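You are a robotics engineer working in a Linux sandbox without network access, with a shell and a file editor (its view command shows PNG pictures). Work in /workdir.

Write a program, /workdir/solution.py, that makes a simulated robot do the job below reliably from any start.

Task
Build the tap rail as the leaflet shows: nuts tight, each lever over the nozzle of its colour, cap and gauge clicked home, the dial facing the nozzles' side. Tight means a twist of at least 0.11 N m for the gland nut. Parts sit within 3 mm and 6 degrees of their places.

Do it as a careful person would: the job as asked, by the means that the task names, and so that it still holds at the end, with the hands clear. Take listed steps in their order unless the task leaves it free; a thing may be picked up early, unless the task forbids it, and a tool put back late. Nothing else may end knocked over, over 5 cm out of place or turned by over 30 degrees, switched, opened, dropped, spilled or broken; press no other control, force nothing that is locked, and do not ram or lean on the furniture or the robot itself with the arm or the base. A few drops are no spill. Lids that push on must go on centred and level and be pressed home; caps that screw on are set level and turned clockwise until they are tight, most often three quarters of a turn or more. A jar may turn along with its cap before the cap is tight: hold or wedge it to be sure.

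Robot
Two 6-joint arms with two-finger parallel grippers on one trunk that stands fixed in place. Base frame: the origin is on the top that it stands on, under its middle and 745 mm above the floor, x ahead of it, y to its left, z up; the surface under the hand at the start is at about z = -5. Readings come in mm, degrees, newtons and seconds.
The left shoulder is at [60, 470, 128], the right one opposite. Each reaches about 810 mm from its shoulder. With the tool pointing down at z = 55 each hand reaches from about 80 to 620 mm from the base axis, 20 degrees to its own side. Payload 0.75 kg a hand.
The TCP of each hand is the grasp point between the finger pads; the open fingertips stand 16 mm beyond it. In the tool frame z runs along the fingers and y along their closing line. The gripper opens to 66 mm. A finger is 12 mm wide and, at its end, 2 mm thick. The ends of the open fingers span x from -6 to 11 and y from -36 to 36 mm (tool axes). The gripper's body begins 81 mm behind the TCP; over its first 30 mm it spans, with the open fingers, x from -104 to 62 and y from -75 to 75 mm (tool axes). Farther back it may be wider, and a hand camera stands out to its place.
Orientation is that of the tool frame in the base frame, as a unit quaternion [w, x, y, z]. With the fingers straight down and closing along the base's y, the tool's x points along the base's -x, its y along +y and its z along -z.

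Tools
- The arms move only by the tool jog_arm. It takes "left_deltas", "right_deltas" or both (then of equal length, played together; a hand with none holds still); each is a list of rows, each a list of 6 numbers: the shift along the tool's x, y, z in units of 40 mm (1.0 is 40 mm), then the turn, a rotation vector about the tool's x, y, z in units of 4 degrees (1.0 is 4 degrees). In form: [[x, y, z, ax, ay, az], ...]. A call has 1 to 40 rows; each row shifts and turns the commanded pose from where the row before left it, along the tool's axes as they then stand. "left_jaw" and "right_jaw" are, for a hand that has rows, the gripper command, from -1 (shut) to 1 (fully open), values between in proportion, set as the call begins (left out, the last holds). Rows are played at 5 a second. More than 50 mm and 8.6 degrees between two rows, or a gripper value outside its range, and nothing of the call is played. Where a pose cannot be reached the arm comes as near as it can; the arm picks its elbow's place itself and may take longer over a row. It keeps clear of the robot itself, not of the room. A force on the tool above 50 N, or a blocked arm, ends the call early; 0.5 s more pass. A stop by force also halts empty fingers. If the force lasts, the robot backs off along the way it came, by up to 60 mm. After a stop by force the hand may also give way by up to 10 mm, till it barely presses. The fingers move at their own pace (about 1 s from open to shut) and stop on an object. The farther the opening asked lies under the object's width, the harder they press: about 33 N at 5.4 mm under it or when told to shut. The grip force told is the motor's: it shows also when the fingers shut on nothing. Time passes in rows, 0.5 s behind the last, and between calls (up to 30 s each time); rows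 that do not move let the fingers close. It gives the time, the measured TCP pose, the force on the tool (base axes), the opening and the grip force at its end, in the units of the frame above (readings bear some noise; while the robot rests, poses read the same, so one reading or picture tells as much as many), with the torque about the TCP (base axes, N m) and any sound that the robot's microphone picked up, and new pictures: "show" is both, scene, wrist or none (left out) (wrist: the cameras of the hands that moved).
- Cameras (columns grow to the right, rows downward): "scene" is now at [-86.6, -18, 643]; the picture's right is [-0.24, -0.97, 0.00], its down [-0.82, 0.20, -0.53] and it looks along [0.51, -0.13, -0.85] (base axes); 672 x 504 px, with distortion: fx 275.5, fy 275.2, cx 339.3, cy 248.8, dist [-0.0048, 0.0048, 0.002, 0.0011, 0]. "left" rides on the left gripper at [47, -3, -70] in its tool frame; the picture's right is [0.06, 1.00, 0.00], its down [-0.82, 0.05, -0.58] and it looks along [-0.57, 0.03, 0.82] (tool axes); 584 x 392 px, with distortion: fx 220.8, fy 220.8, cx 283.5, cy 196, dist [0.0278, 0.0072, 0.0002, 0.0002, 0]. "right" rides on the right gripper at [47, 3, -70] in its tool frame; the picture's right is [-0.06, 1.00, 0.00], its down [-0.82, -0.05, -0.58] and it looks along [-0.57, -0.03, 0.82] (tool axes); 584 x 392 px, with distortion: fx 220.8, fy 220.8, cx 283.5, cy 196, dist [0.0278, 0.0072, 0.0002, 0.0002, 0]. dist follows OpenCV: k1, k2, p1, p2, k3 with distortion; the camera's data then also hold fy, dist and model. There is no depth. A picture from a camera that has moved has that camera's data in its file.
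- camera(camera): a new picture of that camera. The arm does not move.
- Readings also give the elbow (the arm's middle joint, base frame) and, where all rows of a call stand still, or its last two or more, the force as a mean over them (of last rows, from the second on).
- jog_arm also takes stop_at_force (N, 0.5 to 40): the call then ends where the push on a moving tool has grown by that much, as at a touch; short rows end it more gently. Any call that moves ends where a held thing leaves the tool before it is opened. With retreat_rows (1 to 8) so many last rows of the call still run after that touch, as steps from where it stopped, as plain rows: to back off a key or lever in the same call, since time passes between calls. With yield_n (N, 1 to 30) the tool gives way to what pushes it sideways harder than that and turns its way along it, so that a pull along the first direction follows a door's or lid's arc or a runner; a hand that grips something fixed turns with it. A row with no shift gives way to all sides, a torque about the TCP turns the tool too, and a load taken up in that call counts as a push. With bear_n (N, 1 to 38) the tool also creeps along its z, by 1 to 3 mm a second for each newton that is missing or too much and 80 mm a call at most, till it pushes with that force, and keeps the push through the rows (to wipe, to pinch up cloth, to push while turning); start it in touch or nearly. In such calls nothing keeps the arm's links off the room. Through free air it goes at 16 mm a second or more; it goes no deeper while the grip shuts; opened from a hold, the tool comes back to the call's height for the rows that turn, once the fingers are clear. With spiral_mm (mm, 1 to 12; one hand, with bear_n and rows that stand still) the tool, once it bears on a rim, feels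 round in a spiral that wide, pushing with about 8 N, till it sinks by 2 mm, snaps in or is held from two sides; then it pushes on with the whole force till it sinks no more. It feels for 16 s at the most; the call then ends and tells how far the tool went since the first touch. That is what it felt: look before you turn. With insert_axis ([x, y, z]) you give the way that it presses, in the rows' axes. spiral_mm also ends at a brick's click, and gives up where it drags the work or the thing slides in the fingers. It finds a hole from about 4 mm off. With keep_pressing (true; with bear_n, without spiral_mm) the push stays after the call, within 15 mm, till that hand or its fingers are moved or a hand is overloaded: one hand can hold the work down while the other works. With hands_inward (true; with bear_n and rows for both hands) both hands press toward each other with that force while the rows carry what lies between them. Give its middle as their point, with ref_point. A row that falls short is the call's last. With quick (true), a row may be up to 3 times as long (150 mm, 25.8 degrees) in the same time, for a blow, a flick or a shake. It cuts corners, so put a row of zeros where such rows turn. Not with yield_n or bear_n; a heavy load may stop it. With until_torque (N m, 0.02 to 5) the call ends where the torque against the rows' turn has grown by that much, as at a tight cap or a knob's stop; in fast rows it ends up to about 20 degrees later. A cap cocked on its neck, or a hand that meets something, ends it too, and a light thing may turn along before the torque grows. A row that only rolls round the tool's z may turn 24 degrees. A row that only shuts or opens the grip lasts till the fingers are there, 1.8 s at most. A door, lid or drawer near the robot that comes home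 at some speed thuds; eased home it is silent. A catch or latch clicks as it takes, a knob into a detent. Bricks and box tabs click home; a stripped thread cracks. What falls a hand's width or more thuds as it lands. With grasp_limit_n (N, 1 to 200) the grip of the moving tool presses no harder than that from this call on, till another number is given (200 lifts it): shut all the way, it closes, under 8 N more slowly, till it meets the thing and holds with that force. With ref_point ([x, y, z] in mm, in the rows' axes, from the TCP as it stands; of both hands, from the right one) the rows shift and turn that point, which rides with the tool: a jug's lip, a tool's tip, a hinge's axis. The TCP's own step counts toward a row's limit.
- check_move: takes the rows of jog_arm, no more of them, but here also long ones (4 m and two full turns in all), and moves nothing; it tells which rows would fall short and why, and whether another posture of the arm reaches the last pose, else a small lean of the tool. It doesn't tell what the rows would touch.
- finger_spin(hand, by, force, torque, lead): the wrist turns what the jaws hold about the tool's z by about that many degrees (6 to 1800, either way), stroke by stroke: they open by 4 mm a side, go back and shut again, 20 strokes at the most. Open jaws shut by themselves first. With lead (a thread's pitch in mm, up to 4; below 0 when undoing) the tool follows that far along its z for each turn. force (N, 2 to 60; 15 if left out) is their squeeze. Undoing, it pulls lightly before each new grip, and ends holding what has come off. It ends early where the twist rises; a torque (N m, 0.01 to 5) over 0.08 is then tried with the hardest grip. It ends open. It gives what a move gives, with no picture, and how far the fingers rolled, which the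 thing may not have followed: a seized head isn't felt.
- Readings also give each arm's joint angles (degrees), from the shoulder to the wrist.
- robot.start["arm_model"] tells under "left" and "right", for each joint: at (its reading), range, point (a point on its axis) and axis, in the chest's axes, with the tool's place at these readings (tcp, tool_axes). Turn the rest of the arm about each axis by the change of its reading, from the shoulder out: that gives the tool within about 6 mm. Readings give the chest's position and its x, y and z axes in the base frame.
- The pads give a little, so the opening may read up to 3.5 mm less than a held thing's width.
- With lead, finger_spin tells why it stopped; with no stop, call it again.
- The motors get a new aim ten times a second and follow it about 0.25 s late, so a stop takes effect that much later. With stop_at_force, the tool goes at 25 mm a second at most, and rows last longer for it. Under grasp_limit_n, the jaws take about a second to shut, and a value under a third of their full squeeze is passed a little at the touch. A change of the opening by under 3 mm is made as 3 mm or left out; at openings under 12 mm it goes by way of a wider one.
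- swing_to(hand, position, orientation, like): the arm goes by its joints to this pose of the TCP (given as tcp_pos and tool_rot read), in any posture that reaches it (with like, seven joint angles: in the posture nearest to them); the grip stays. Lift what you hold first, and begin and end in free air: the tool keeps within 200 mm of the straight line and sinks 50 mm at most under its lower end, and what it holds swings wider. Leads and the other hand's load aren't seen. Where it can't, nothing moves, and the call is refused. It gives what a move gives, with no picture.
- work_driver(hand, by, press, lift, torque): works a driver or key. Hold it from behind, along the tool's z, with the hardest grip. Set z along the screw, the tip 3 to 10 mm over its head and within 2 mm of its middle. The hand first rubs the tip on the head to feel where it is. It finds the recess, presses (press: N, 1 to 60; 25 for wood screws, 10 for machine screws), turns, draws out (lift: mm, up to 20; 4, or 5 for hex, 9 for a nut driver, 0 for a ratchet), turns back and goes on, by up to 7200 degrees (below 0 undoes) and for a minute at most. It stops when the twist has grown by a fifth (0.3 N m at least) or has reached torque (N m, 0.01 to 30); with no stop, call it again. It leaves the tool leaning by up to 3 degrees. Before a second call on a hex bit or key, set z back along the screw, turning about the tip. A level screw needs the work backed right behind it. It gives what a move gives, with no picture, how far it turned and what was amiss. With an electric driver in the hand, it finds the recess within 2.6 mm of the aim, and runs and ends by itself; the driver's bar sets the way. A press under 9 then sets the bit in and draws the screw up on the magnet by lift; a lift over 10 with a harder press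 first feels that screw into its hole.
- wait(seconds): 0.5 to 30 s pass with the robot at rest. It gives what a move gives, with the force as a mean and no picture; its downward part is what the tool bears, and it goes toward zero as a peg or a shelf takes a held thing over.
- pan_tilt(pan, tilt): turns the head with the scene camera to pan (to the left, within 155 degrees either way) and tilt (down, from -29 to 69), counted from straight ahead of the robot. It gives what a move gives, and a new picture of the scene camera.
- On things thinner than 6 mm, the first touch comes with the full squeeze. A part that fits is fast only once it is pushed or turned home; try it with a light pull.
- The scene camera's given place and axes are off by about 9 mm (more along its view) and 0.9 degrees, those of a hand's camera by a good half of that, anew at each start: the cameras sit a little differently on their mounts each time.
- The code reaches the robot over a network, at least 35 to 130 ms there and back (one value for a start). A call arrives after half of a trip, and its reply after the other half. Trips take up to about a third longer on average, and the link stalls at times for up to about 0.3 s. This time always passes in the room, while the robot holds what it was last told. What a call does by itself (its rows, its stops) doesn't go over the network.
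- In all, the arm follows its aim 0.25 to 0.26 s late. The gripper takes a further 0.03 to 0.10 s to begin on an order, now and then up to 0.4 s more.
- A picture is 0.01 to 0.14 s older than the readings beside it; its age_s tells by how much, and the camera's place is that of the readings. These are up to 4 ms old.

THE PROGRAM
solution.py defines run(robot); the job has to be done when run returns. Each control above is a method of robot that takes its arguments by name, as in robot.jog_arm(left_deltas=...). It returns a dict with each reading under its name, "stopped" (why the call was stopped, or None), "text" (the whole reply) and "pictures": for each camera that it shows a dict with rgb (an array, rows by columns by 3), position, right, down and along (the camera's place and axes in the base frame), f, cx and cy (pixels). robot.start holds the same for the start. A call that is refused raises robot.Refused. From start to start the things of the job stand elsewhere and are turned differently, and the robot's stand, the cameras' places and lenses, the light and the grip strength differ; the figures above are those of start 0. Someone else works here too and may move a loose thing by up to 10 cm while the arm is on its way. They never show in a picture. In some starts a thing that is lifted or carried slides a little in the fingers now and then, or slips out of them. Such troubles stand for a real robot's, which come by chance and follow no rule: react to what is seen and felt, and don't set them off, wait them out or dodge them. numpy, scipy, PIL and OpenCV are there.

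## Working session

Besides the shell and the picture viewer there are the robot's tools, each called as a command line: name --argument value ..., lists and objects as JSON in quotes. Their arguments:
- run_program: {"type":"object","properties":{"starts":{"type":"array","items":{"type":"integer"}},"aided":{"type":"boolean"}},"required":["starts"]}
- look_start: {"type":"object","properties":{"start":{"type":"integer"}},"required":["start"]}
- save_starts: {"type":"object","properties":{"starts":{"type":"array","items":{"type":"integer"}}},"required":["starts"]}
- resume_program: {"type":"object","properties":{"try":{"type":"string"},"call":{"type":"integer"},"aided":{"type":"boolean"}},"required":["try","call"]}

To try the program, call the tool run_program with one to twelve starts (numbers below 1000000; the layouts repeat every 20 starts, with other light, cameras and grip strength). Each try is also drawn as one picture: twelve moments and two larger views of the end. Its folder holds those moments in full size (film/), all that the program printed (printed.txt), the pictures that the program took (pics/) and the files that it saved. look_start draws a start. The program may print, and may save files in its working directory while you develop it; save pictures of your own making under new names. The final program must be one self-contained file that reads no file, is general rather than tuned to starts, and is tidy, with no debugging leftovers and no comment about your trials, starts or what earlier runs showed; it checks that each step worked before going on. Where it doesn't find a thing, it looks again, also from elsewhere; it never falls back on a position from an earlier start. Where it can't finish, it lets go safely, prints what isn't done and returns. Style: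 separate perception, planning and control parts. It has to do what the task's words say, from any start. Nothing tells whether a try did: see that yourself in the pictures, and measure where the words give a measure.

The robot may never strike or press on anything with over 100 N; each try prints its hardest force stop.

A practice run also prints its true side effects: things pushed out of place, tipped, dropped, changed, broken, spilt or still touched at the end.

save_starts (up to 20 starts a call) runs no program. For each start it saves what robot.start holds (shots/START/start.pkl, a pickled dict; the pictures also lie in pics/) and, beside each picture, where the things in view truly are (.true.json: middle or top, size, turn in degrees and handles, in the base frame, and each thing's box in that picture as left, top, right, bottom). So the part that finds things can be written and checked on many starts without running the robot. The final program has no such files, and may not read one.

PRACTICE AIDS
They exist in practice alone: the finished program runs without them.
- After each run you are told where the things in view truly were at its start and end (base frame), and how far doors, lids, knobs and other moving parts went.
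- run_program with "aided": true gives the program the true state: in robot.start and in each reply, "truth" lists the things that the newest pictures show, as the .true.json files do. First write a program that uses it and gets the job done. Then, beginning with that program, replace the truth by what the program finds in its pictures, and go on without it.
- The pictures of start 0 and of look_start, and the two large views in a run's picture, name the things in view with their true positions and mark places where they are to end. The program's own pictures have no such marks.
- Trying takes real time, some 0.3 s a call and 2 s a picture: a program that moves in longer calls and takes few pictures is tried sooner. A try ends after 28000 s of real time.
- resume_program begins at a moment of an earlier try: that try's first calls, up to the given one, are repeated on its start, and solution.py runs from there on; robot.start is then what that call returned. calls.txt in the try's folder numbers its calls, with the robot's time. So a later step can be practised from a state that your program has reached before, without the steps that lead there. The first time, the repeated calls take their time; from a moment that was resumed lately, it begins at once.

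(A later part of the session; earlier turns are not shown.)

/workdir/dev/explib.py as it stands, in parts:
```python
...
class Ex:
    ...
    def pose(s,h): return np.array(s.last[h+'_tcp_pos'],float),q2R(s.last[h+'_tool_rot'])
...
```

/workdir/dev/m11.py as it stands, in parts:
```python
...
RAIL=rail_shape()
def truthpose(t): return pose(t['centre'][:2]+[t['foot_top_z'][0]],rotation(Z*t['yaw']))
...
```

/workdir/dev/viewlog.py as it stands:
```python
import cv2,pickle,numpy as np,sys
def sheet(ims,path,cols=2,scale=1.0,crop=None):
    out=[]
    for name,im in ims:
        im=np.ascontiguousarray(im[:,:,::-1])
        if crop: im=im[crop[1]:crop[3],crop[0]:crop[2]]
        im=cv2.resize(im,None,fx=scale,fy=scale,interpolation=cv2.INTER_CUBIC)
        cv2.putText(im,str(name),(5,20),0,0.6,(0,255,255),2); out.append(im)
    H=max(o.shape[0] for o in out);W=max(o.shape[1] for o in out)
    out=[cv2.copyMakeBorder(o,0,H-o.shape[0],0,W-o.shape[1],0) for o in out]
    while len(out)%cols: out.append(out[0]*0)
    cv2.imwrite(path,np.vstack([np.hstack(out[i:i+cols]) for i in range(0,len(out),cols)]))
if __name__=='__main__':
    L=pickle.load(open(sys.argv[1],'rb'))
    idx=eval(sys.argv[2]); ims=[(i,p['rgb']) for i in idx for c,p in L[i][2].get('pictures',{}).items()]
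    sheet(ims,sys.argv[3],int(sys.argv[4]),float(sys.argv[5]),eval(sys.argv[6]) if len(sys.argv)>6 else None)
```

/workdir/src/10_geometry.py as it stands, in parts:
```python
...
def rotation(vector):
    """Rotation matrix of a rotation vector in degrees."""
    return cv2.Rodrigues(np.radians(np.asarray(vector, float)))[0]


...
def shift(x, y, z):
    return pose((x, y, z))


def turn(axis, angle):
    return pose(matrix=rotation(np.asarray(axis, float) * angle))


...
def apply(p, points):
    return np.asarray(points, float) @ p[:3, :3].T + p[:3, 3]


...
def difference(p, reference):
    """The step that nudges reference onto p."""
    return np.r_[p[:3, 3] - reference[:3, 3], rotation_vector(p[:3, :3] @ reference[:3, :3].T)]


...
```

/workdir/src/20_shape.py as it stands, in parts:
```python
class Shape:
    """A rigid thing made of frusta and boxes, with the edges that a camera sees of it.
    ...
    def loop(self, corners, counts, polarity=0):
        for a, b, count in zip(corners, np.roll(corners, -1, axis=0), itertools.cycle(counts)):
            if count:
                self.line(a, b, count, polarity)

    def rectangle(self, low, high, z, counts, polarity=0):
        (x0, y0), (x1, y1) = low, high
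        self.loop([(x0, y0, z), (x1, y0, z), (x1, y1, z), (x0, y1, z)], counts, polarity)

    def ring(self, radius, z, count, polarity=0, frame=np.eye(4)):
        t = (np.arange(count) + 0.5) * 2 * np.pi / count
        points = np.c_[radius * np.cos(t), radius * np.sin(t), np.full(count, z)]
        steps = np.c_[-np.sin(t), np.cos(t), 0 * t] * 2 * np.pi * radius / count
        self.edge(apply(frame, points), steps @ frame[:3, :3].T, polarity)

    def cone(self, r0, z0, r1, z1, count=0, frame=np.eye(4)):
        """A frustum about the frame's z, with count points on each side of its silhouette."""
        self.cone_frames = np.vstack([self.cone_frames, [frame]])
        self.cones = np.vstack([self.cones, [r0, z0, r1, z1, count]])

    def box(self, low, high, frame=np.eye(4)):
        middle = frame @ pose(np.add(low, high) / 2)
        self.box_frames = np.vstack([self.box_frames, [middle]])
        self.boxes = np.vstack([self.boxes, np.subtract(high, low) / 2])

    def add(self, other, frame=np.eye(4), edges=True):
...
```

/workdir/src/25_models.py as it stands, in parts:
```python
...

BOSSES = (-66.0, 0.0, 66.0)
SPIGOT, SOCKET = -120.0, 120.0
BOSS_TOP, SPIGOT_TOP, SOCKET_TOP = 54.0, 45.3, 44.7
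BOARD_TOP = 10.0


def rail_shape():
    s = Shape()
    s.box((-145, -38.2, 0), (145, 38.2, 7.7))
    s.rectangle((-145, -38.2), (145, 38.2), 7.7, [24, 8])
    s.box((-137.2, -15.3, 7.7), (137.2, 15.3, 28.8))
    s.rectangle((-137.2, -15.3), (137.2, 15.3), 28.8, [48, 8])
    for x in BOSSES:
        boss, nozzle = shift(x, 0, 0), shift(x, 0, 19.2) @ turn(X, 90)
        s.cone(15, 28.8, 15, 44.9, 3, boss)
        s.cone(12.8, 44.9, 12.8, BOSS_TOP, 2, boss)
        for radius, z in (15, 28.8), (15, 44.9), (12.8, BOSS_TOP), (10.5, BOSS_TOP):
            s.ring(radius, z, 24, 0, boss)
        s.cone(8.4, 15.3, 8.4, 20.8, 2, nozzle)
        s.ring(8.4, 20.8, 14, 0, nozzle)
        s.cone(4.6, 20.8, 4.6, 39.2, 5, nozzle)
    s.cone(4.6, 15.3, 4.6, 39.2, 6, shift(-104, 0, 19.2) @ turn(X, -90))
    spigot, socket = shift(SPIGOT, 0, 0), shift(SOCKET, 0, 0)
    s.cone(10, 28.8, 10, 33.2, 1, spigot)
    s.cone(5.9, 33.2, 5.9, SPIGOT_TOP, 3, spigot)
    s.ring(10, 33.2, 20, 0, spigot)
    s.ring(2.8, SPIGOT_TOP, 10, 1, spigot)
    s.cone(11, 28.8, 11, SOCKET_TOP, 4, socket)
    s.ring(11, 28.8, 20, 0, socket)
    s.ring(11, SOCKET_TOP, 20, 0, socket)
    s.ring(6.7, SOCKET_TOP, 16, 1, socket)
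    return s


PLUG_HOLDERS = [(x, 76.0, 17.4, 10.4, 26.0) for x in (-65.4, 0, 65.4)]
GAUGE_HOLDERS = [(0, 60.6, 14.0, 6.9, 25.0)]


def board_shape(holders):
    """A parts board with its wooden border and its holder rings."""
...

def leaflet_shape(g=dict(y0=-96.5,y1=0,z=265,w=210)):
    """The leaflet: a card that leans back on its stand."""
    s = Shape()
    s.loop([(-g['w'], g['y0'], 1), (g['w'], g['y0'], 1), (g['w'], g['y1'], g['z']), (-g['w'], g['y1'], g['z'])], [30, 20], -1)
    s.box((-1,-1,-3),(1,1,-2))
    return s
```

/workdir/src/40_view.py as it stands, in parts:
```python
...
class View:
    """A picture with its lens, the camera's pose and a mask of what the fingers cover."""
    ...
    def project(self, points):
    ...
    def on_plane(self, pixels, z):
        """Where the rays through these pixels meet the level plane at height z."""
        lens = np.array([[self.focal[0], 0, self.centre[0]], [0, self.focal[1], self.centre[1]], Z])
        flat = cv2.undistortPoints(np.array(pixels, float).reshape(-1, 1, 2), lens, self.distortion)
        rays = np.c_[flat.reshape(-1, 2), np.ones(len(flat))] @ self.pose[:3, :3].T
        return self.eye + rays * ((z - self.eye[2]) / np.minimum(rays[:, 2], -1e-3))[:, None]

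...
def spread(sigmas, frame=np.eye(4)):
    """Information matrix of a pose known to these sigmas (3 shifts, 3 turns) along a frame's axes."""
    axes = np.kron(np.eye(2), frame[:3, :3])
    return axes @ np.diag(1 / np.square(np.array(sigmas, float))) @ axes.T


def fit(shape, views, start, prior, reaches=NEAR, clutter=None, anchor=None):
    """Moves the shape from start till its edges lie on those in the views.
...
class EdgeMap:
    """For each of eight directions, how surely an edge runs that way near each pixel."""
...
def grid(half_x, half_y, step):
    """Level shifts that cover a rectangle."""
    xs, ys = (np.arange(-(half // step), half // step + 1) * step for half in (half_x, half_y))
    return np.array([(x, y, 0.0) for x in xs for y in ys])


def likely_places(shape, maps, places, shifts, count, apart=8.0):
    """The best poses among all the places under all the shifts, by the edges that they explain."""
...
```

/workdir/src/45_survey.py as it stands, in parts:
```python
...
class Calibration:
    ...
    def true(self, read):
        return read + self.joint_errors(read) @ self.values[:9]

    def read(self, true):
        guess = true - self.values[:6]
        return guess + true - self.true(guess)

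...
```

View /workdir/v/a.png

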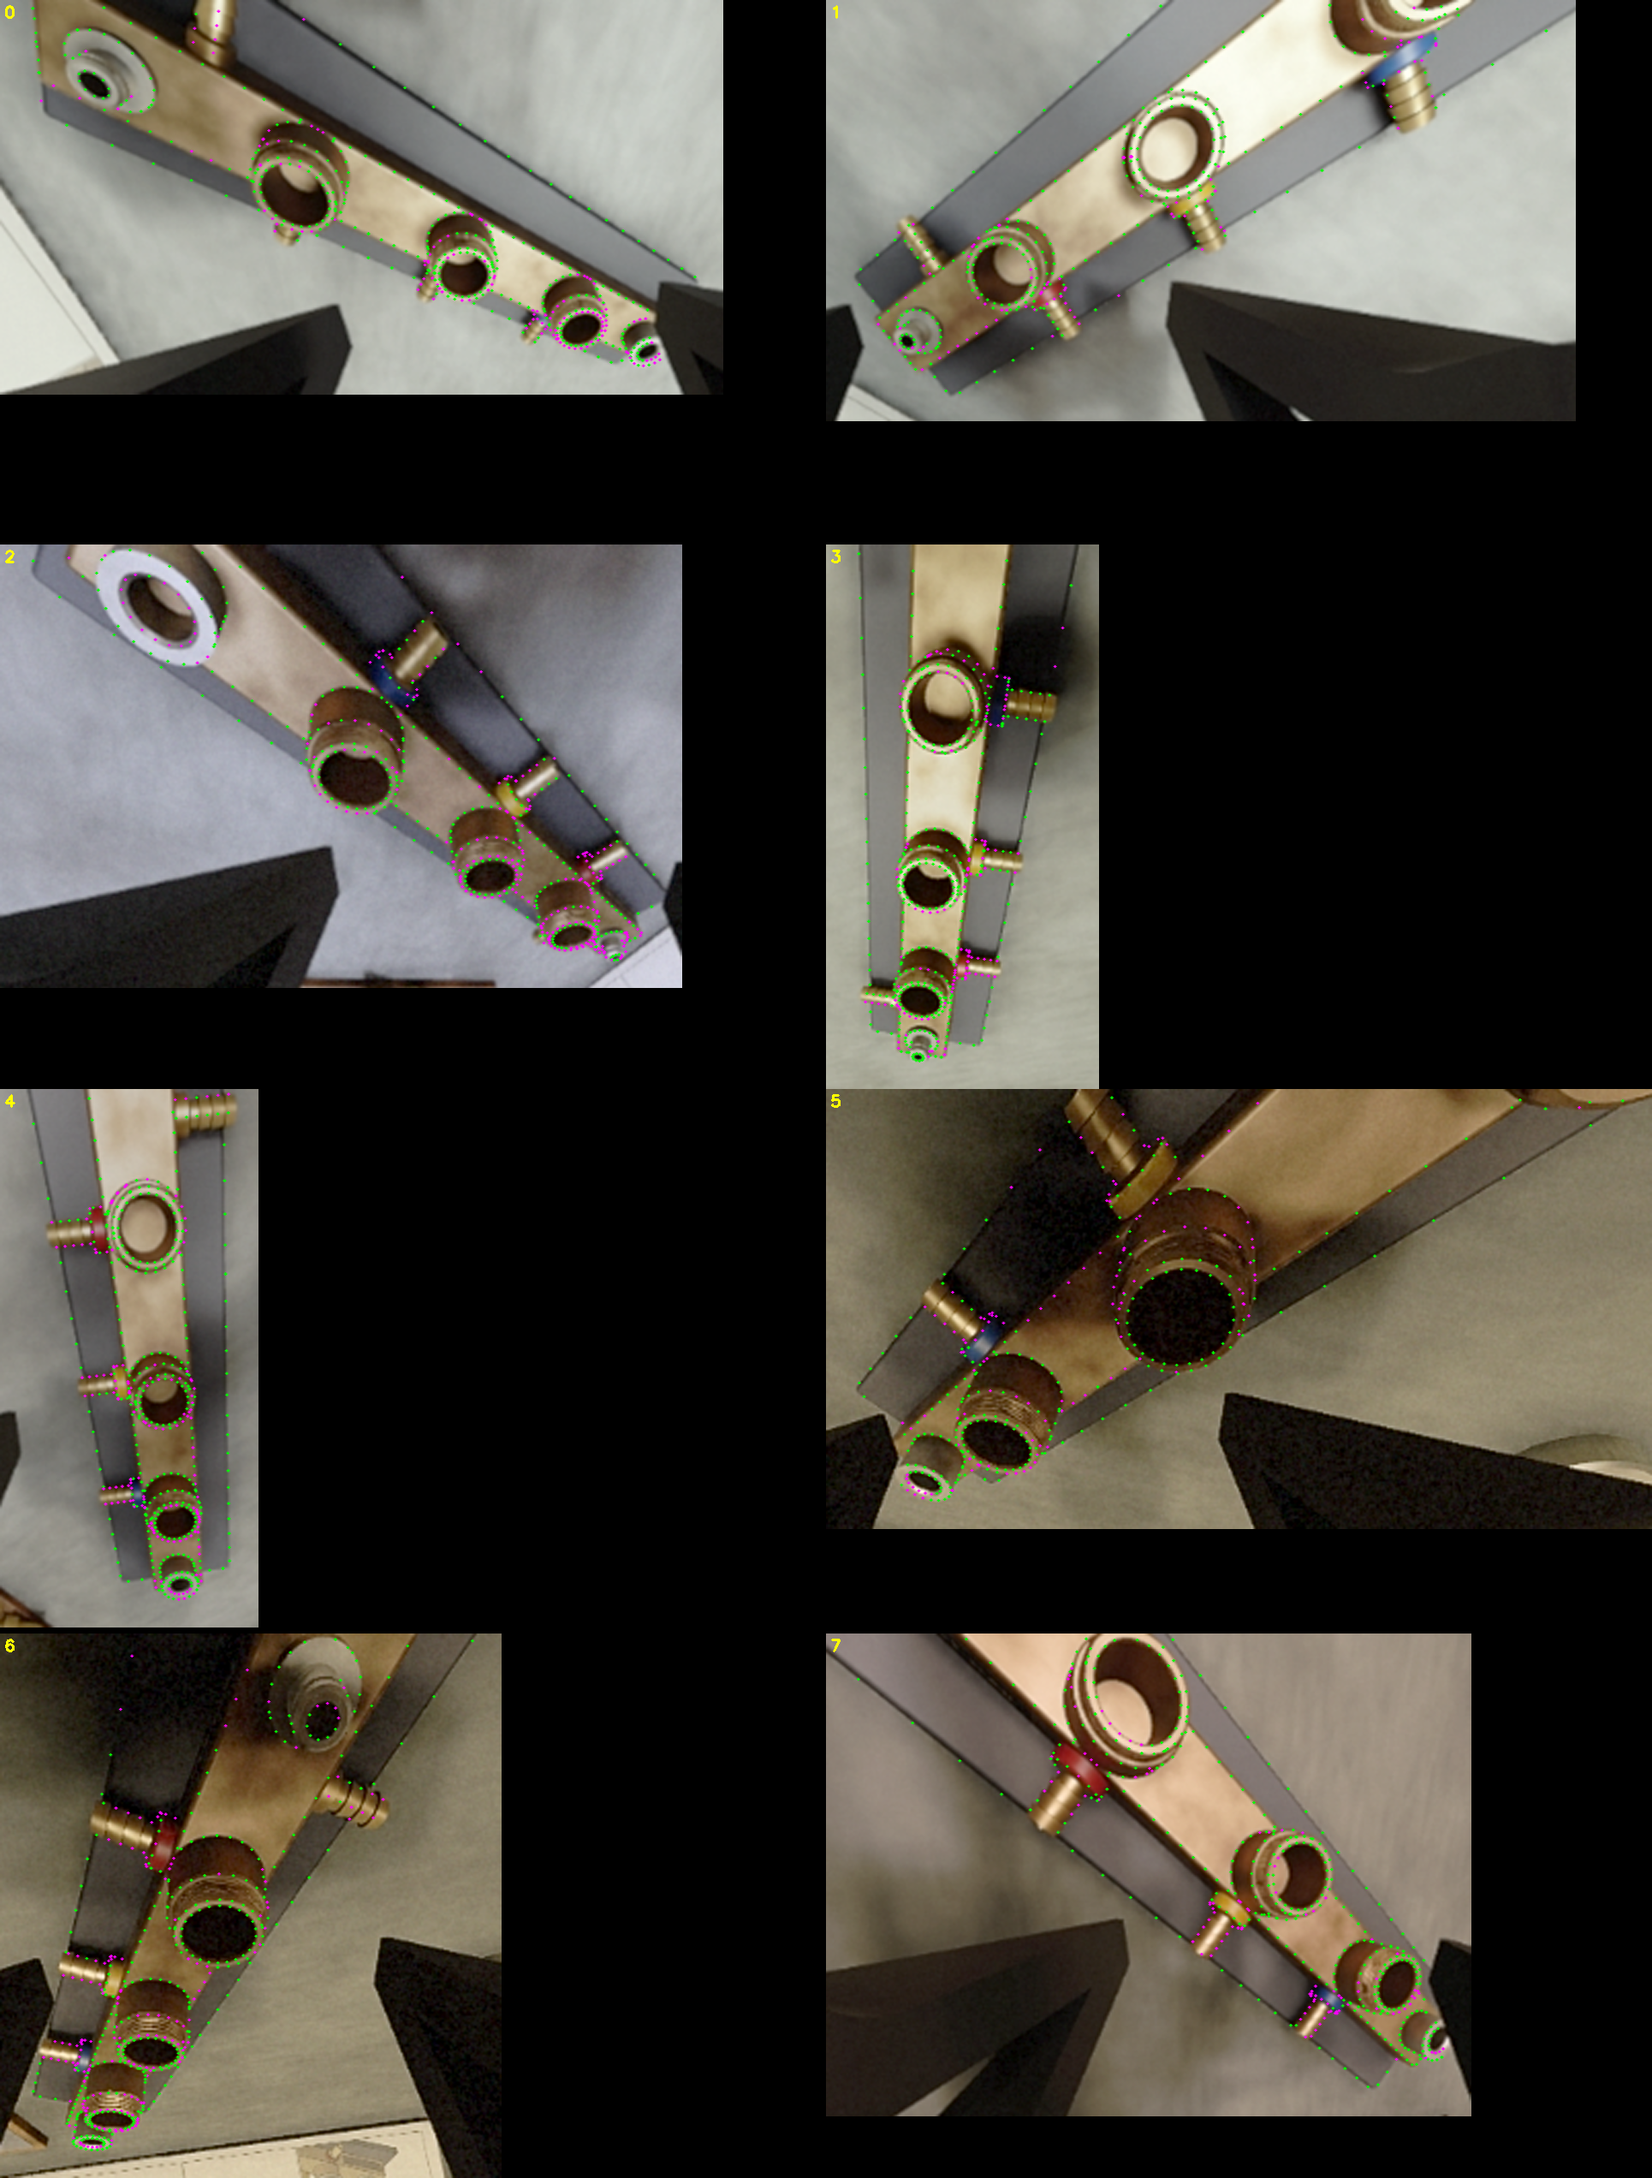

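```bash
cd /workdir && python - <<'E'
s=open('src/25_models.py').read()
a=s.index('BOSSES ='); b=s.index('PLUG_HOLDERS')
s=s[:a]+'''BOSSES = (-66.0, 0.0, 66.0)
SPIGOT, SOCKET = -120.0, 120.0
BAR_TOP, BOSS_TOP, SPIGOT_TOP, SOCKET_TOP = 28.1, 54.0, 45.0, 44.6
BOARD_TOP = 10.0


def rail_shape():
    s = Shape()
    s.box((-145.3, -38.3, 0), (145.3, 38.3, 7.2))
    s.rectangle((-145.3, -38.3), (145.3, 38.3), 7.2, [24, 8])
    s.box((-137.3, -14.9, 7.2), (137.3, 14.9, BAR_TOP))
    s.rectangle((-137.3, -14.9), (137.3, 14.9), BAR_TOP, [48, 8])
    for x in BOSSES:
        boss, nozzle = shift(x, 0, 0), shift(x, 0, 19.5) @ turn(X, 90)
        s.cone(15, BAR_TOP, 15, 46.2, 3, boss)
        s.cone(12.6, 46.2, 12.6, BOSS_TOP, 2, boss)
        s.ring(15, BAR_TOP, 20, 0, boss)
        s.ring(15, 46.2, 16, 0, boss)
        s.ring(12.6, BOSS_TOP, 20, 0, boss)
        s.ring(10.75, BOSS_TOP, 28, 1, boss)
        s.cone(8.1, 14.9, 8.1, 21, 1, nozzle)
        s.ring(8.1, 21, 10, 0, nozzle)
        s.cone(4.5, 21, 4.5, 39.2, 5, nozzle)
    s.cone(4.5, 14.9, 4.5, 39.2, 5, shift(-100, 0, 19.5) @ turn(X, -90))
    spigot, socket = shift(SPIGOT, 0, 0), shift(SOCKET, 0, 0)
    s.cone(10, BAR_TOP, 10, 33, 1, spigot)
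    s.cone(6, 33, 6, SPIGOT_TOP, 3, spigot)
    s.ring(10, 33, 20, 0, spigot)
    s.ring(3.2, SPIGOT_TOP, 12, 1, spigot)
    s.cone(11, BAR_TOP, 11, SOCKET_TOP, 4, socket)
    s.ring(11, BAR_TOP, 20, 0, socket)
    s.ring(11, SOCKET_TOP, 20, 0, socket)
    s.ring(6.9, SOCKET_TOP, 18, 1, socket)
    return s


'''+s[b:]
open('src/25_models.py','w').write(s)
E
cd dev; cat > m13.py <<'E'
from m11 import *
ims=[];obs=[]
for d,i in(('005_start0',3),('005_start6',3),('005_start9',3),('006_start7',3)):
    L=pickle.load(open(f'../runs/{d}/log.pkl','rb')); v=View(L[i][2]['pictures']['scene']); tr=L[0][2]['truth']
    T=truthpose([x for x in tr if 'leaflet' in x['name']][0]); im=cv2.resize(v.rgb,None,fx=2,fy=2,interpolation=cv2.INTER_CUBIC)
    for y1,col in((0,(255,0,0)),(40,(0,255,0))):
        P=v.project(apply(T,[(-210,-96.5,0),(210,-96.5,0),(210,y1,265),(-210,y1,265)])); cv2.polylines(im,[np.int32(P*2+.5)],True,col,1)
    ims.append((d,im[100:800,200:1150]))
sheet(ims,'../v/a.png',2)
E
python m13.py
```

```text
(no output)
```

View /workdir/v/a.png

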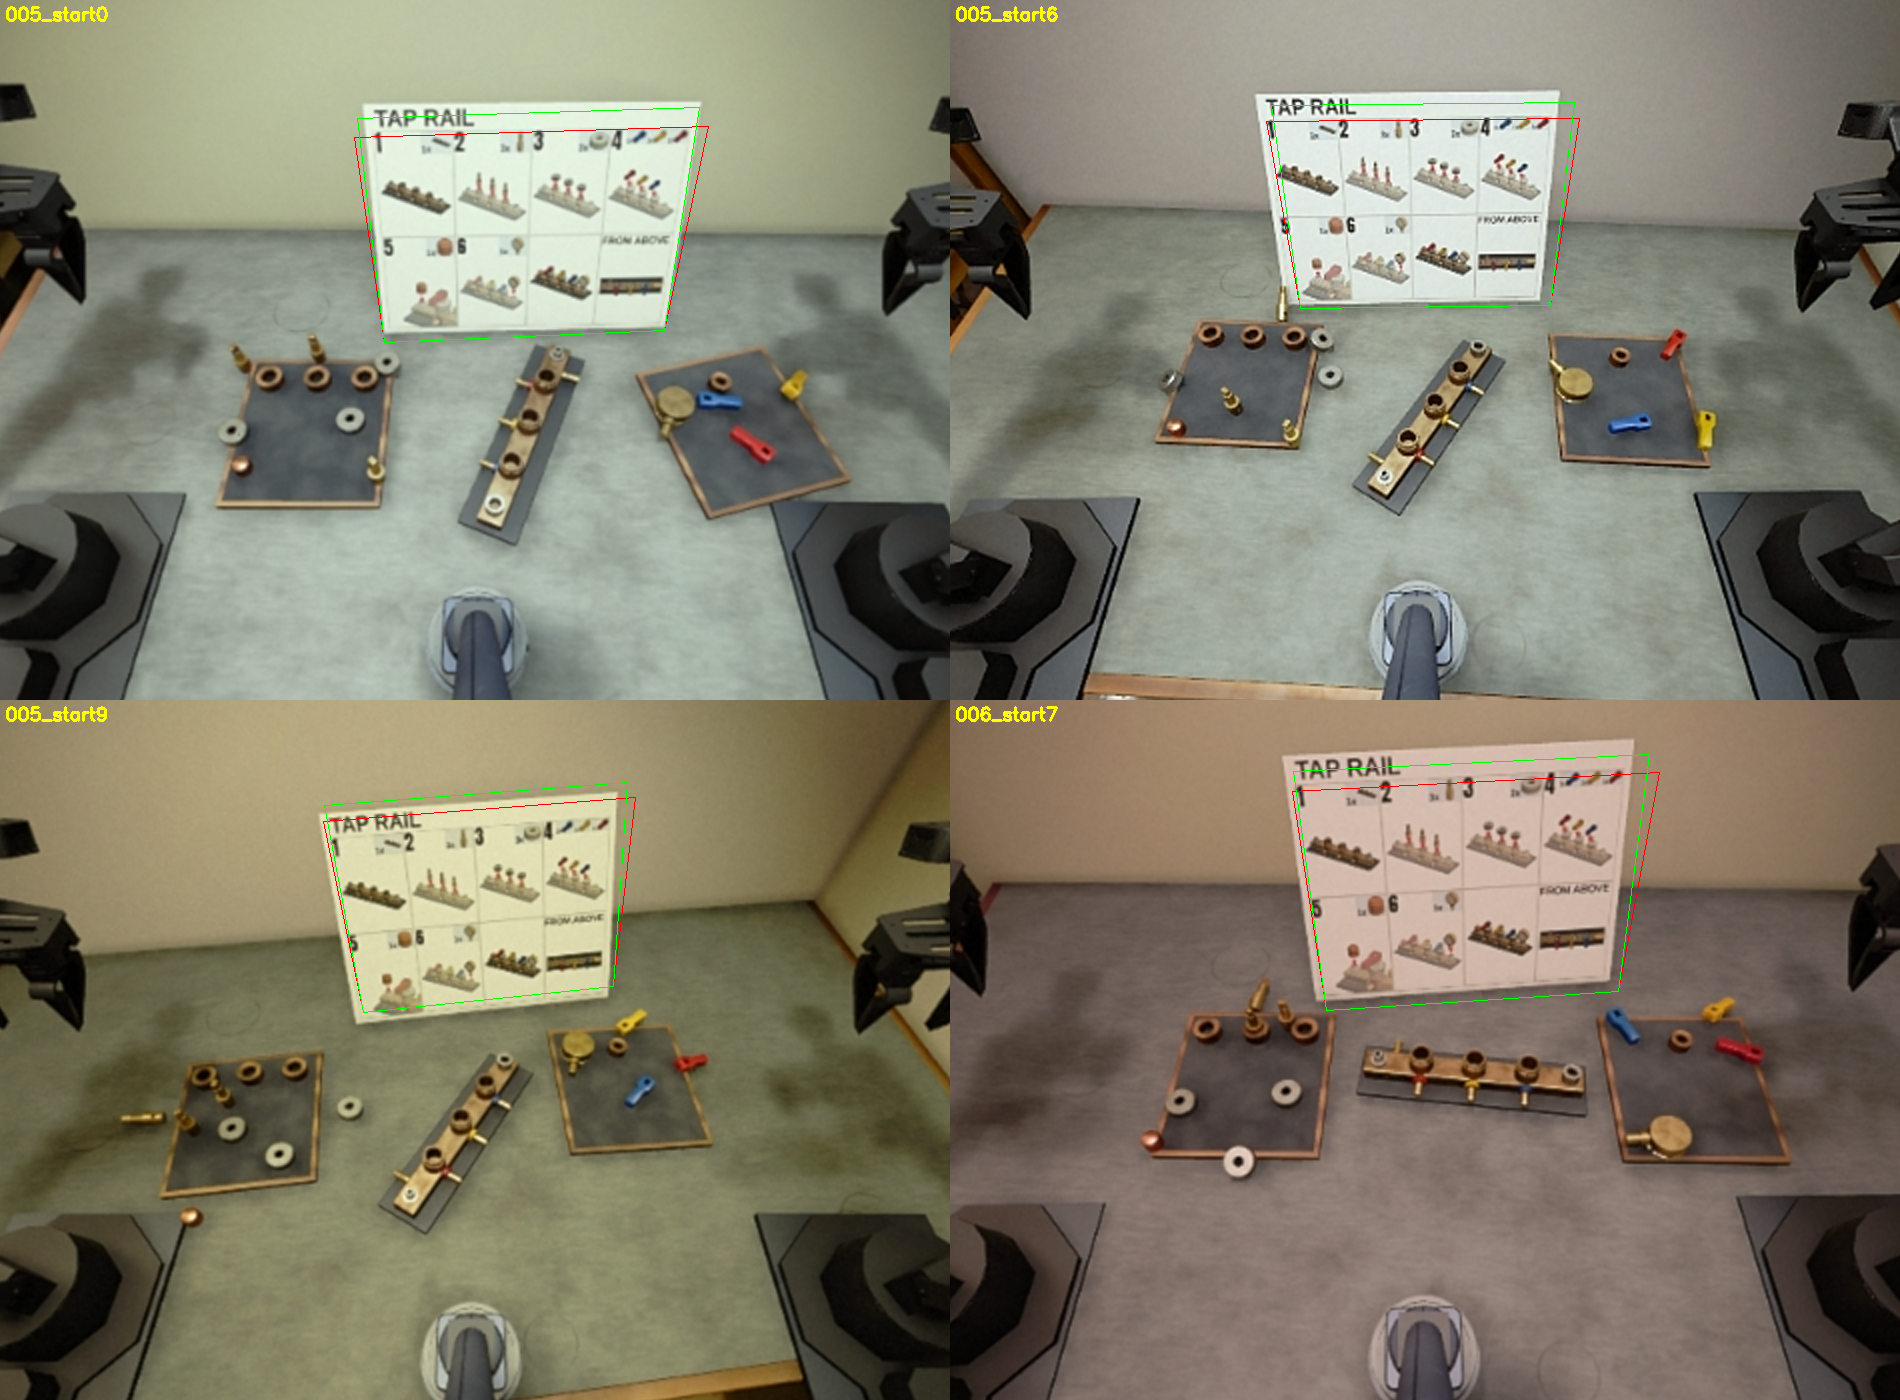

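```bash
cd /workdir && python - <<'E'
s=open('src/25_models.py').read()
a=s.index('def leaflet_shape')
s=s[:a]+'''def leaflet_shape():
    """The leaflet: a sheet that leans back from its front edge, and the stand behind it."""
    s, lean = Shape(), turn(X, -27)
    s.box((-210, 0, 0), (210, 30, 297), lean)
    s.box((-210, 90, 0), (210, 193, 170))
    s.loop(apply(lean, [(-210, 0, 0), (210, 0, 0), (210, 0, 297), (-210, 0, 297)]), [30, 20], -1)
    return s
'''
open('src/25_models.py','w').write(s)
E
cd dev; cat > m14.py <<'E'
from m11 import *
def find_large(shape,edges,middle,half,yaws,z=0):
    places=[pose((*middle,z),rotation(Z*a)) for a in yaws]
    starts=likely_places(shape,[edges],places,grid(*half,8),6,apart=12)
    starts+= [s@turn(Z,180) for s in starts if len(yaws)>30]
    fits=[fit(shape,[edges.view],s,spread([20,20,12,1,1,6]),(4,3,2.5,2,1.5)) for s in starts]
    return sorted(fits,key=lambda f:-f.support)
if __name__=='__main__':
  D=[]
  for d,i in(('005_start0',3),('005_start6',3),('005_start9',3),('006_start7',3)):
    L=pickle.load(open(f'../runs/{d}/log.pkl','rb')); D.append((d,L[i][2]['pictures']['scene'],L[0][2]['truth']))
  for s in range(0,20,2): D.append((s,pickle.load(open(f'../shots/{s}/start.pkl','rb'))['pictures']['scene'],json.load(open(f'../shots/{s}/pics/000_scene.true.json'))['things']))
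  for d,p,tr in D:
    t=time.time(); v=View(p); E=EdgeMap(v,2); print(d,end=' ')
    for name,sh,mid,half,yaws,sel in(('rail',RAIL,(290,0),(180,240),range(0,180,5),lambda x:x['name']=='tap rail'),('L',board_shape(PLUG_HOLDERS),(300,290),(200,200),range(0,180,5),lambda x:'board' in x['name'] and x['centre'][1]>0),('R',board_shape(GAUGE_HOLDERS),(300,-290),(200,200),range(0,180,5),lambda x:'board' in x['name'] and x['centre'][1]<0),('leaf',leaflet_shape(),(480,0),(160,240),range(-130,-49,3),lambda x:'leaf' in x['name'])):
        F=find_large(sh,E,mid,half,yaws); T=[x for x in tr if sel(x)]
        if not T: continue
        T=truthpose(T[0])@shift(0,-96.5*(name=='leaf'),0); other=[f.support for f in F if np.abs(difference(f.pose,F[0].pose)).max()>20]+[0]
        print(name,round(F[0].support,2),round(other[0],2),difference(F[0].pose,T)[[0,1,2,5]].round(0),end=' ')
    print(round(time.time()-t,1))
E
python m14.py
```

```text
005_start0 rail 0.69 0.59 [ 4.  1.  5. -0.] L 0.74 0.54 [13.  5. -7. -0.] R 0.75 0.74 [ 4.  6. -1. -1.] leaf 1.0 0 [ 4. -0. 12. -0.] 5.0
005_start6 rail 0.73 0.69 [-6. 17. 16.  1.] L 0.78 0.6 [-10.  19.   9.   0.] R 0.72 0.71 [ 4. 16.  4.  0.] leaf 0.98 0 [-5. 21. 20.  0.] 5.1
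005_start9 rail 0.7 0.64 [-23.  10.   4.   0.] L 0.82 0.65 [-24.  11.  -4.  -0.] R 0.76 0.71 [-23.  10.  -6.   1.] leaf 0.96 0 [-21.   8.   1.   2.] 4.6
006_start7 rail 0.7 0.69 [10. 11.  5.  1.] L 0.75 0.6 [10. 14. -4.  1.] R 0.74 0.67 [ 9. 13.  6.  1.] leaf 0.97 0 [ 8. 13. 16.  2.] 4.9
0 rail 0.69 0.61 [ 5. -1.  8.  0.] L 0.75 0.56 [14.  3. -6. -0.] R 0.68 0.66 [ 7.  3. -4. -0.] leaf 0.7 0.53 [ 4. -2. 15. -0.] 4.5
2 rail 0.77 0.65 [-6. 15.  3. -0.] L 0.69 0.59 [-4. 12.  7. -1.] R 0.88 0.81 [  0.  13. -12.  -0.] leaf 0.87 0 [-6. 16. 10. -1.] 4.8
4 rail 0.73 0.65 [-0. -0. 15.  1.] L 0.8 0.63 [-4.  3.  3.  1.] R 0.81 0.68 [ 7. -1. 11.  2.] leaf 0.8 0.25 [ 2.  4. 20.  0.] 4.6
6 rail 0.74 0.7 [-4. 17. 15.  1.] L 0.79 0.53 [-8. 20.  8.  0.] R 0.69 0.67 [-5. 21. 13.  0.] leaf 0.57 0.56 [-9. 65. 22.  1.] 4.6
8 rail 0.72 0.62 [-9. -2. -8.  0.] L 0.7 0.63 [-19.  -9.  -2.   0.] R 0.77 0.74 [-15.   6.   1.   0.] leaf 0.77 0.19 [-10.  -2.  -3.   1.] 4.7
10 rail 0.73 0.65 [11. -1.  6.  0.] L 0.79 0.49 [  9.  -1. -10.   1.] R 0.79 0.73 [22. -2. -1.  1.] leaf 0.67 0.57 [ 9. -1. 12.  1.] 4.8
12 rail 0.74 0.65 [ -6.   9. -11.  -1.] L 0.73 0.65 [-9.  4. -8. -0.] R 0.82 0.78 [-11.  19.  -6.  -1.] leaf 0.61 0.53 [-6.  6. -7.  0.] 4.7
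14 rail 0.74 0.66 [ 3.  2. 27. -0.] L 0.79 0.64 [11.  6. 10. -0.] R 0.79 0.71 [ 7. -1. 19. -1.] leaf 0.54 0.4 [ 9.  1. 27. -1.] 4.8
16 rail 0.81 0.7 [-5. -8. 11. -1.] L 0.71 0.69 [ -5. -13.  14.   1.] R 0.76 0.73 [-1. -5.  3.  0.] leaf 0.63 0.45 [-9. -7. 22. -1.] 4.8
18 rail 0.76 0.69 [17.  4. -5. -0.] L 0.76 0.59 [ 17.   6. -12.   0.] R 0.88 0.69 [ 24.   1. -16.   0.] leaf 0.77 0.21 [17.  4.  3. -1.] 4.7
```

```bash
cd /workdir/dev && cat > t.py <<'E'
from m11 import *
L=pickle.load(open('../runs/005_start0/log.pkl','rb')); v=View(L[3][2]['pictures']['scene'])
for px in[(185,495),(120,700),(773,503),(830,700),(0,497),(478,650),(478,590),(425,650),(530,650),(120,560),(50,515)]: print(px,v.on_plane([(px[0]/2+100,px[1]/2+50)],0).round(0))
for s in range(20):
    tr=json.load(open(f'../shots/{s}/pics/000_scene.true.json'))['things']
    for c in('left','right'):
        tr+=[x for x in json.load(open(f'../shots/{s}/pics/000_{c}.true.json'))['things'] if x['centre'] not in[y['centre'] for y in tr]]
    W=truthpose([x for x in tr if x['name']=='tap rail'][0]); o=f'{s:2} n={len(tr)} reach L/R '
    for x in(-120,-66,0,66,120):
        p=apply(W,(x,0,0)); o+=f'{math.hypot(p[0]-60,p[1]-470):.0f}/{math.hypot(p[0]-60,p[1]+470):.0f} '
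    for t in tr:
        if 'rail' in t['name']: continue
        r=math.hypot(t['centre'][0]-60,abs(t['centre'][1])-470)
        if r<215 or r>480 or (t['tilt']>3 and 'gauge' not in t['name']) or ('gauge' in t['name'] and t['tilt']!=90): o+=f"| {t['name'].split()[-1]} r{r:.0f} t{t['tilt']} "
    print(o)
E
python t.py
```

```text
(185, 495) [[177. 365.   0.]]
(120, 700) [[-46. 368.   0.]]
(773, 503) [[ 166. -362.    0.]]
(830, 700) [[ -46. -359.    0.]]
(0, 497) [[175. 594.   0.]]
(478, 650) [[0. 1. 0.]]
(478, 590) [[63.  1.  0.]]
(425, 650) [[ 0. 57.  0.]]
(530, 650) [[  0. -55.   0.]]
(120, 560) [[ 96. 418.   0.]]
(50, 515) [[151. 523.   0.]]
 0 n=15 reach L/R 654/474 614/460 568/451 526/452 495/460 | lever r214 t0 | lever r278 t20 
 1 n=15 reach L/R 488/472 518/469 559/473 604/486 644/503 | lever r270 t90 | nut r260 t28 
 2 n=15 reach L/R 480/654 464/614 454/568 453/527 459/497 | lever r386 t15 | nut r268 t23 | nut r198 t26 | cap r198 t0 
 3 n=15 reach L/R 366/657 417/637 481/619 545/608 598/604 | plug r264 t87 | lever r539 t16 | nut r176 t0 | cap r154 t90 | gauge r382 t83 
 4 n=15 reach L/R 471/501 459/541 452/594 454/648 463/695 | lever r188 t90 | plug r185 t87 | nut r243 t28 | nut r421 t23 | cap r175 t0 
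 5 n=15 reach L/R 414/562 422/588 441/624 469/666 497/702 | nut r460 t29 | gauge r230 t100 
 6 n=15 reach L/R 445/526 487/510 542/498 598/495 646/499 | plug r498 t58 | lever r207 t0 | nut r304 t30 | nut r481 t31 
 7 n=15 reach L/R 503/596 545/546 599/486 655/428 702/383 | plug r480 t87 | lever r382 t19 | nut r300 t24 
 8 n=15 reach L/R 570/623 532/599 489/574 452/557 427/548 | lever r501 t17 | plug r460 t87 | nut r284 t23 | cap r166 t0 | gauge r504 t90 
 9 n=15 reach L/R 411/560 453/545 507/534 564/531 611/535 | plug r247 t87 | lever r372 t17 | cap r154 t0 
10 n=15 reach L/R 499/595 503/547 515/491 536/438 558/397 | plug r469 t86 | nut r179 t27 | nut r269 t24 | cap r192 t0 
11 n=15 reach L/R 656/452 604/466 540/491 477/523 426/553 | lever r276 t22 
12 n=15 reach L/R 635/350 612/399 589/460 573/523 566/574 | plug r506 t0 | lever r378 t16 | gauge r184 t90 
13 n=15 reach L/R 465/604 491/550 529/485 572/420 610/366 | plug r191 t87 | nut r215 t0 | nut r408 t25 
14 n=15 reach L/R 519/559 521/514 531/461 550/413 570/377 | lever r344 t90 | plug r470 t87 | nut r211 t0 | cap r161 t0 
15 n=15 reach L/R 550/433 564/456 587/491 616/532 644/569 | plug r454 t87 | nut r197 t0 | cap r209 t0 
16 n=15 reach L/R 585/432 538/484 482/548 430/612 390/665 | lever r200 t0 | lever r368 t19 | nut r165 t27 | gauge r257 t85 
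17 n=15 reach L/R 589/543 549/528 504/517 464/515 436/519 | plug r428 t87 | nut r192 t0 
18 n=15 reach L/R 445/597 465/547 497/486 535/426 570/379 | lever r166 t0 | nut r228 t25 | nut r405 t30 | nut r367 t28 | cap r210 t0 
19 n=15 reach L/R 497/477 508/499 529/533 557/572 585/607 | plug r433 t86 | nut r458 t26 | cap r209 t0 
```

```bash
cd /workdir/dev && cat > t.py <<'E'
import pickle,glob,re
seen=set()
for f in glob.glob('../runs/*/log.pkl'):
    for n,k,r in pickle.load(open(f,'rb')):
        for l in r['text'].split('\n'):
            if not re.match(r'(t:|left_|right_|chest|head|left joints|right joints)',l):
                key=re.sub(r'[-\d.]+','#',l)
                if key not in seen: seen.add(key); print(n,'|',l[:400],'|',r['stopped'],[k for k in r if not re.match('left|right|chest|head',k)])
E
python t.py; python viewlog.py ../runs/005_start0/log.pkl "[75,77,79]" ../v/a.png 3 1.1
```

```text
jog_arm | stops so far: 1, the hardest at 58 N | stopped in row 5 (right hand): the force on the tool passed its limit at 58 N (the readings are from after the stop); the commanded pose is now the measured one ['stopped', 'text', 't', 'stops so far', 'stopped in row 5 (right hand)', 'truth', 'pictures']
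jog_arm | stopped in row 5 (right hand): the force on the tool passed its limit at 58 N (the readings are from after the stop); the commanded pose is now the measured one | stopped in row 5 (right hand): the force on the tool passed its limit at 58 N (the readings are from after the stop); the commanded pose is now the measured one ['stopped', 'text', 't', 'stops so far', 'stopped in row 5 (right hand)', 'truth', 'pictures']
jog_arm | right hand out of reach, approached as far as the arm can: row 1 (row 1: joint 6 at its end (1 is at the shoulder); short by 19.0 mm and 2.0 degrees) | None ['stopped', 'text', 't', 'truth', 'pictures']
camera | taken | None ['stopped', 'text', 'taken', 'truth', 'pictures']
```

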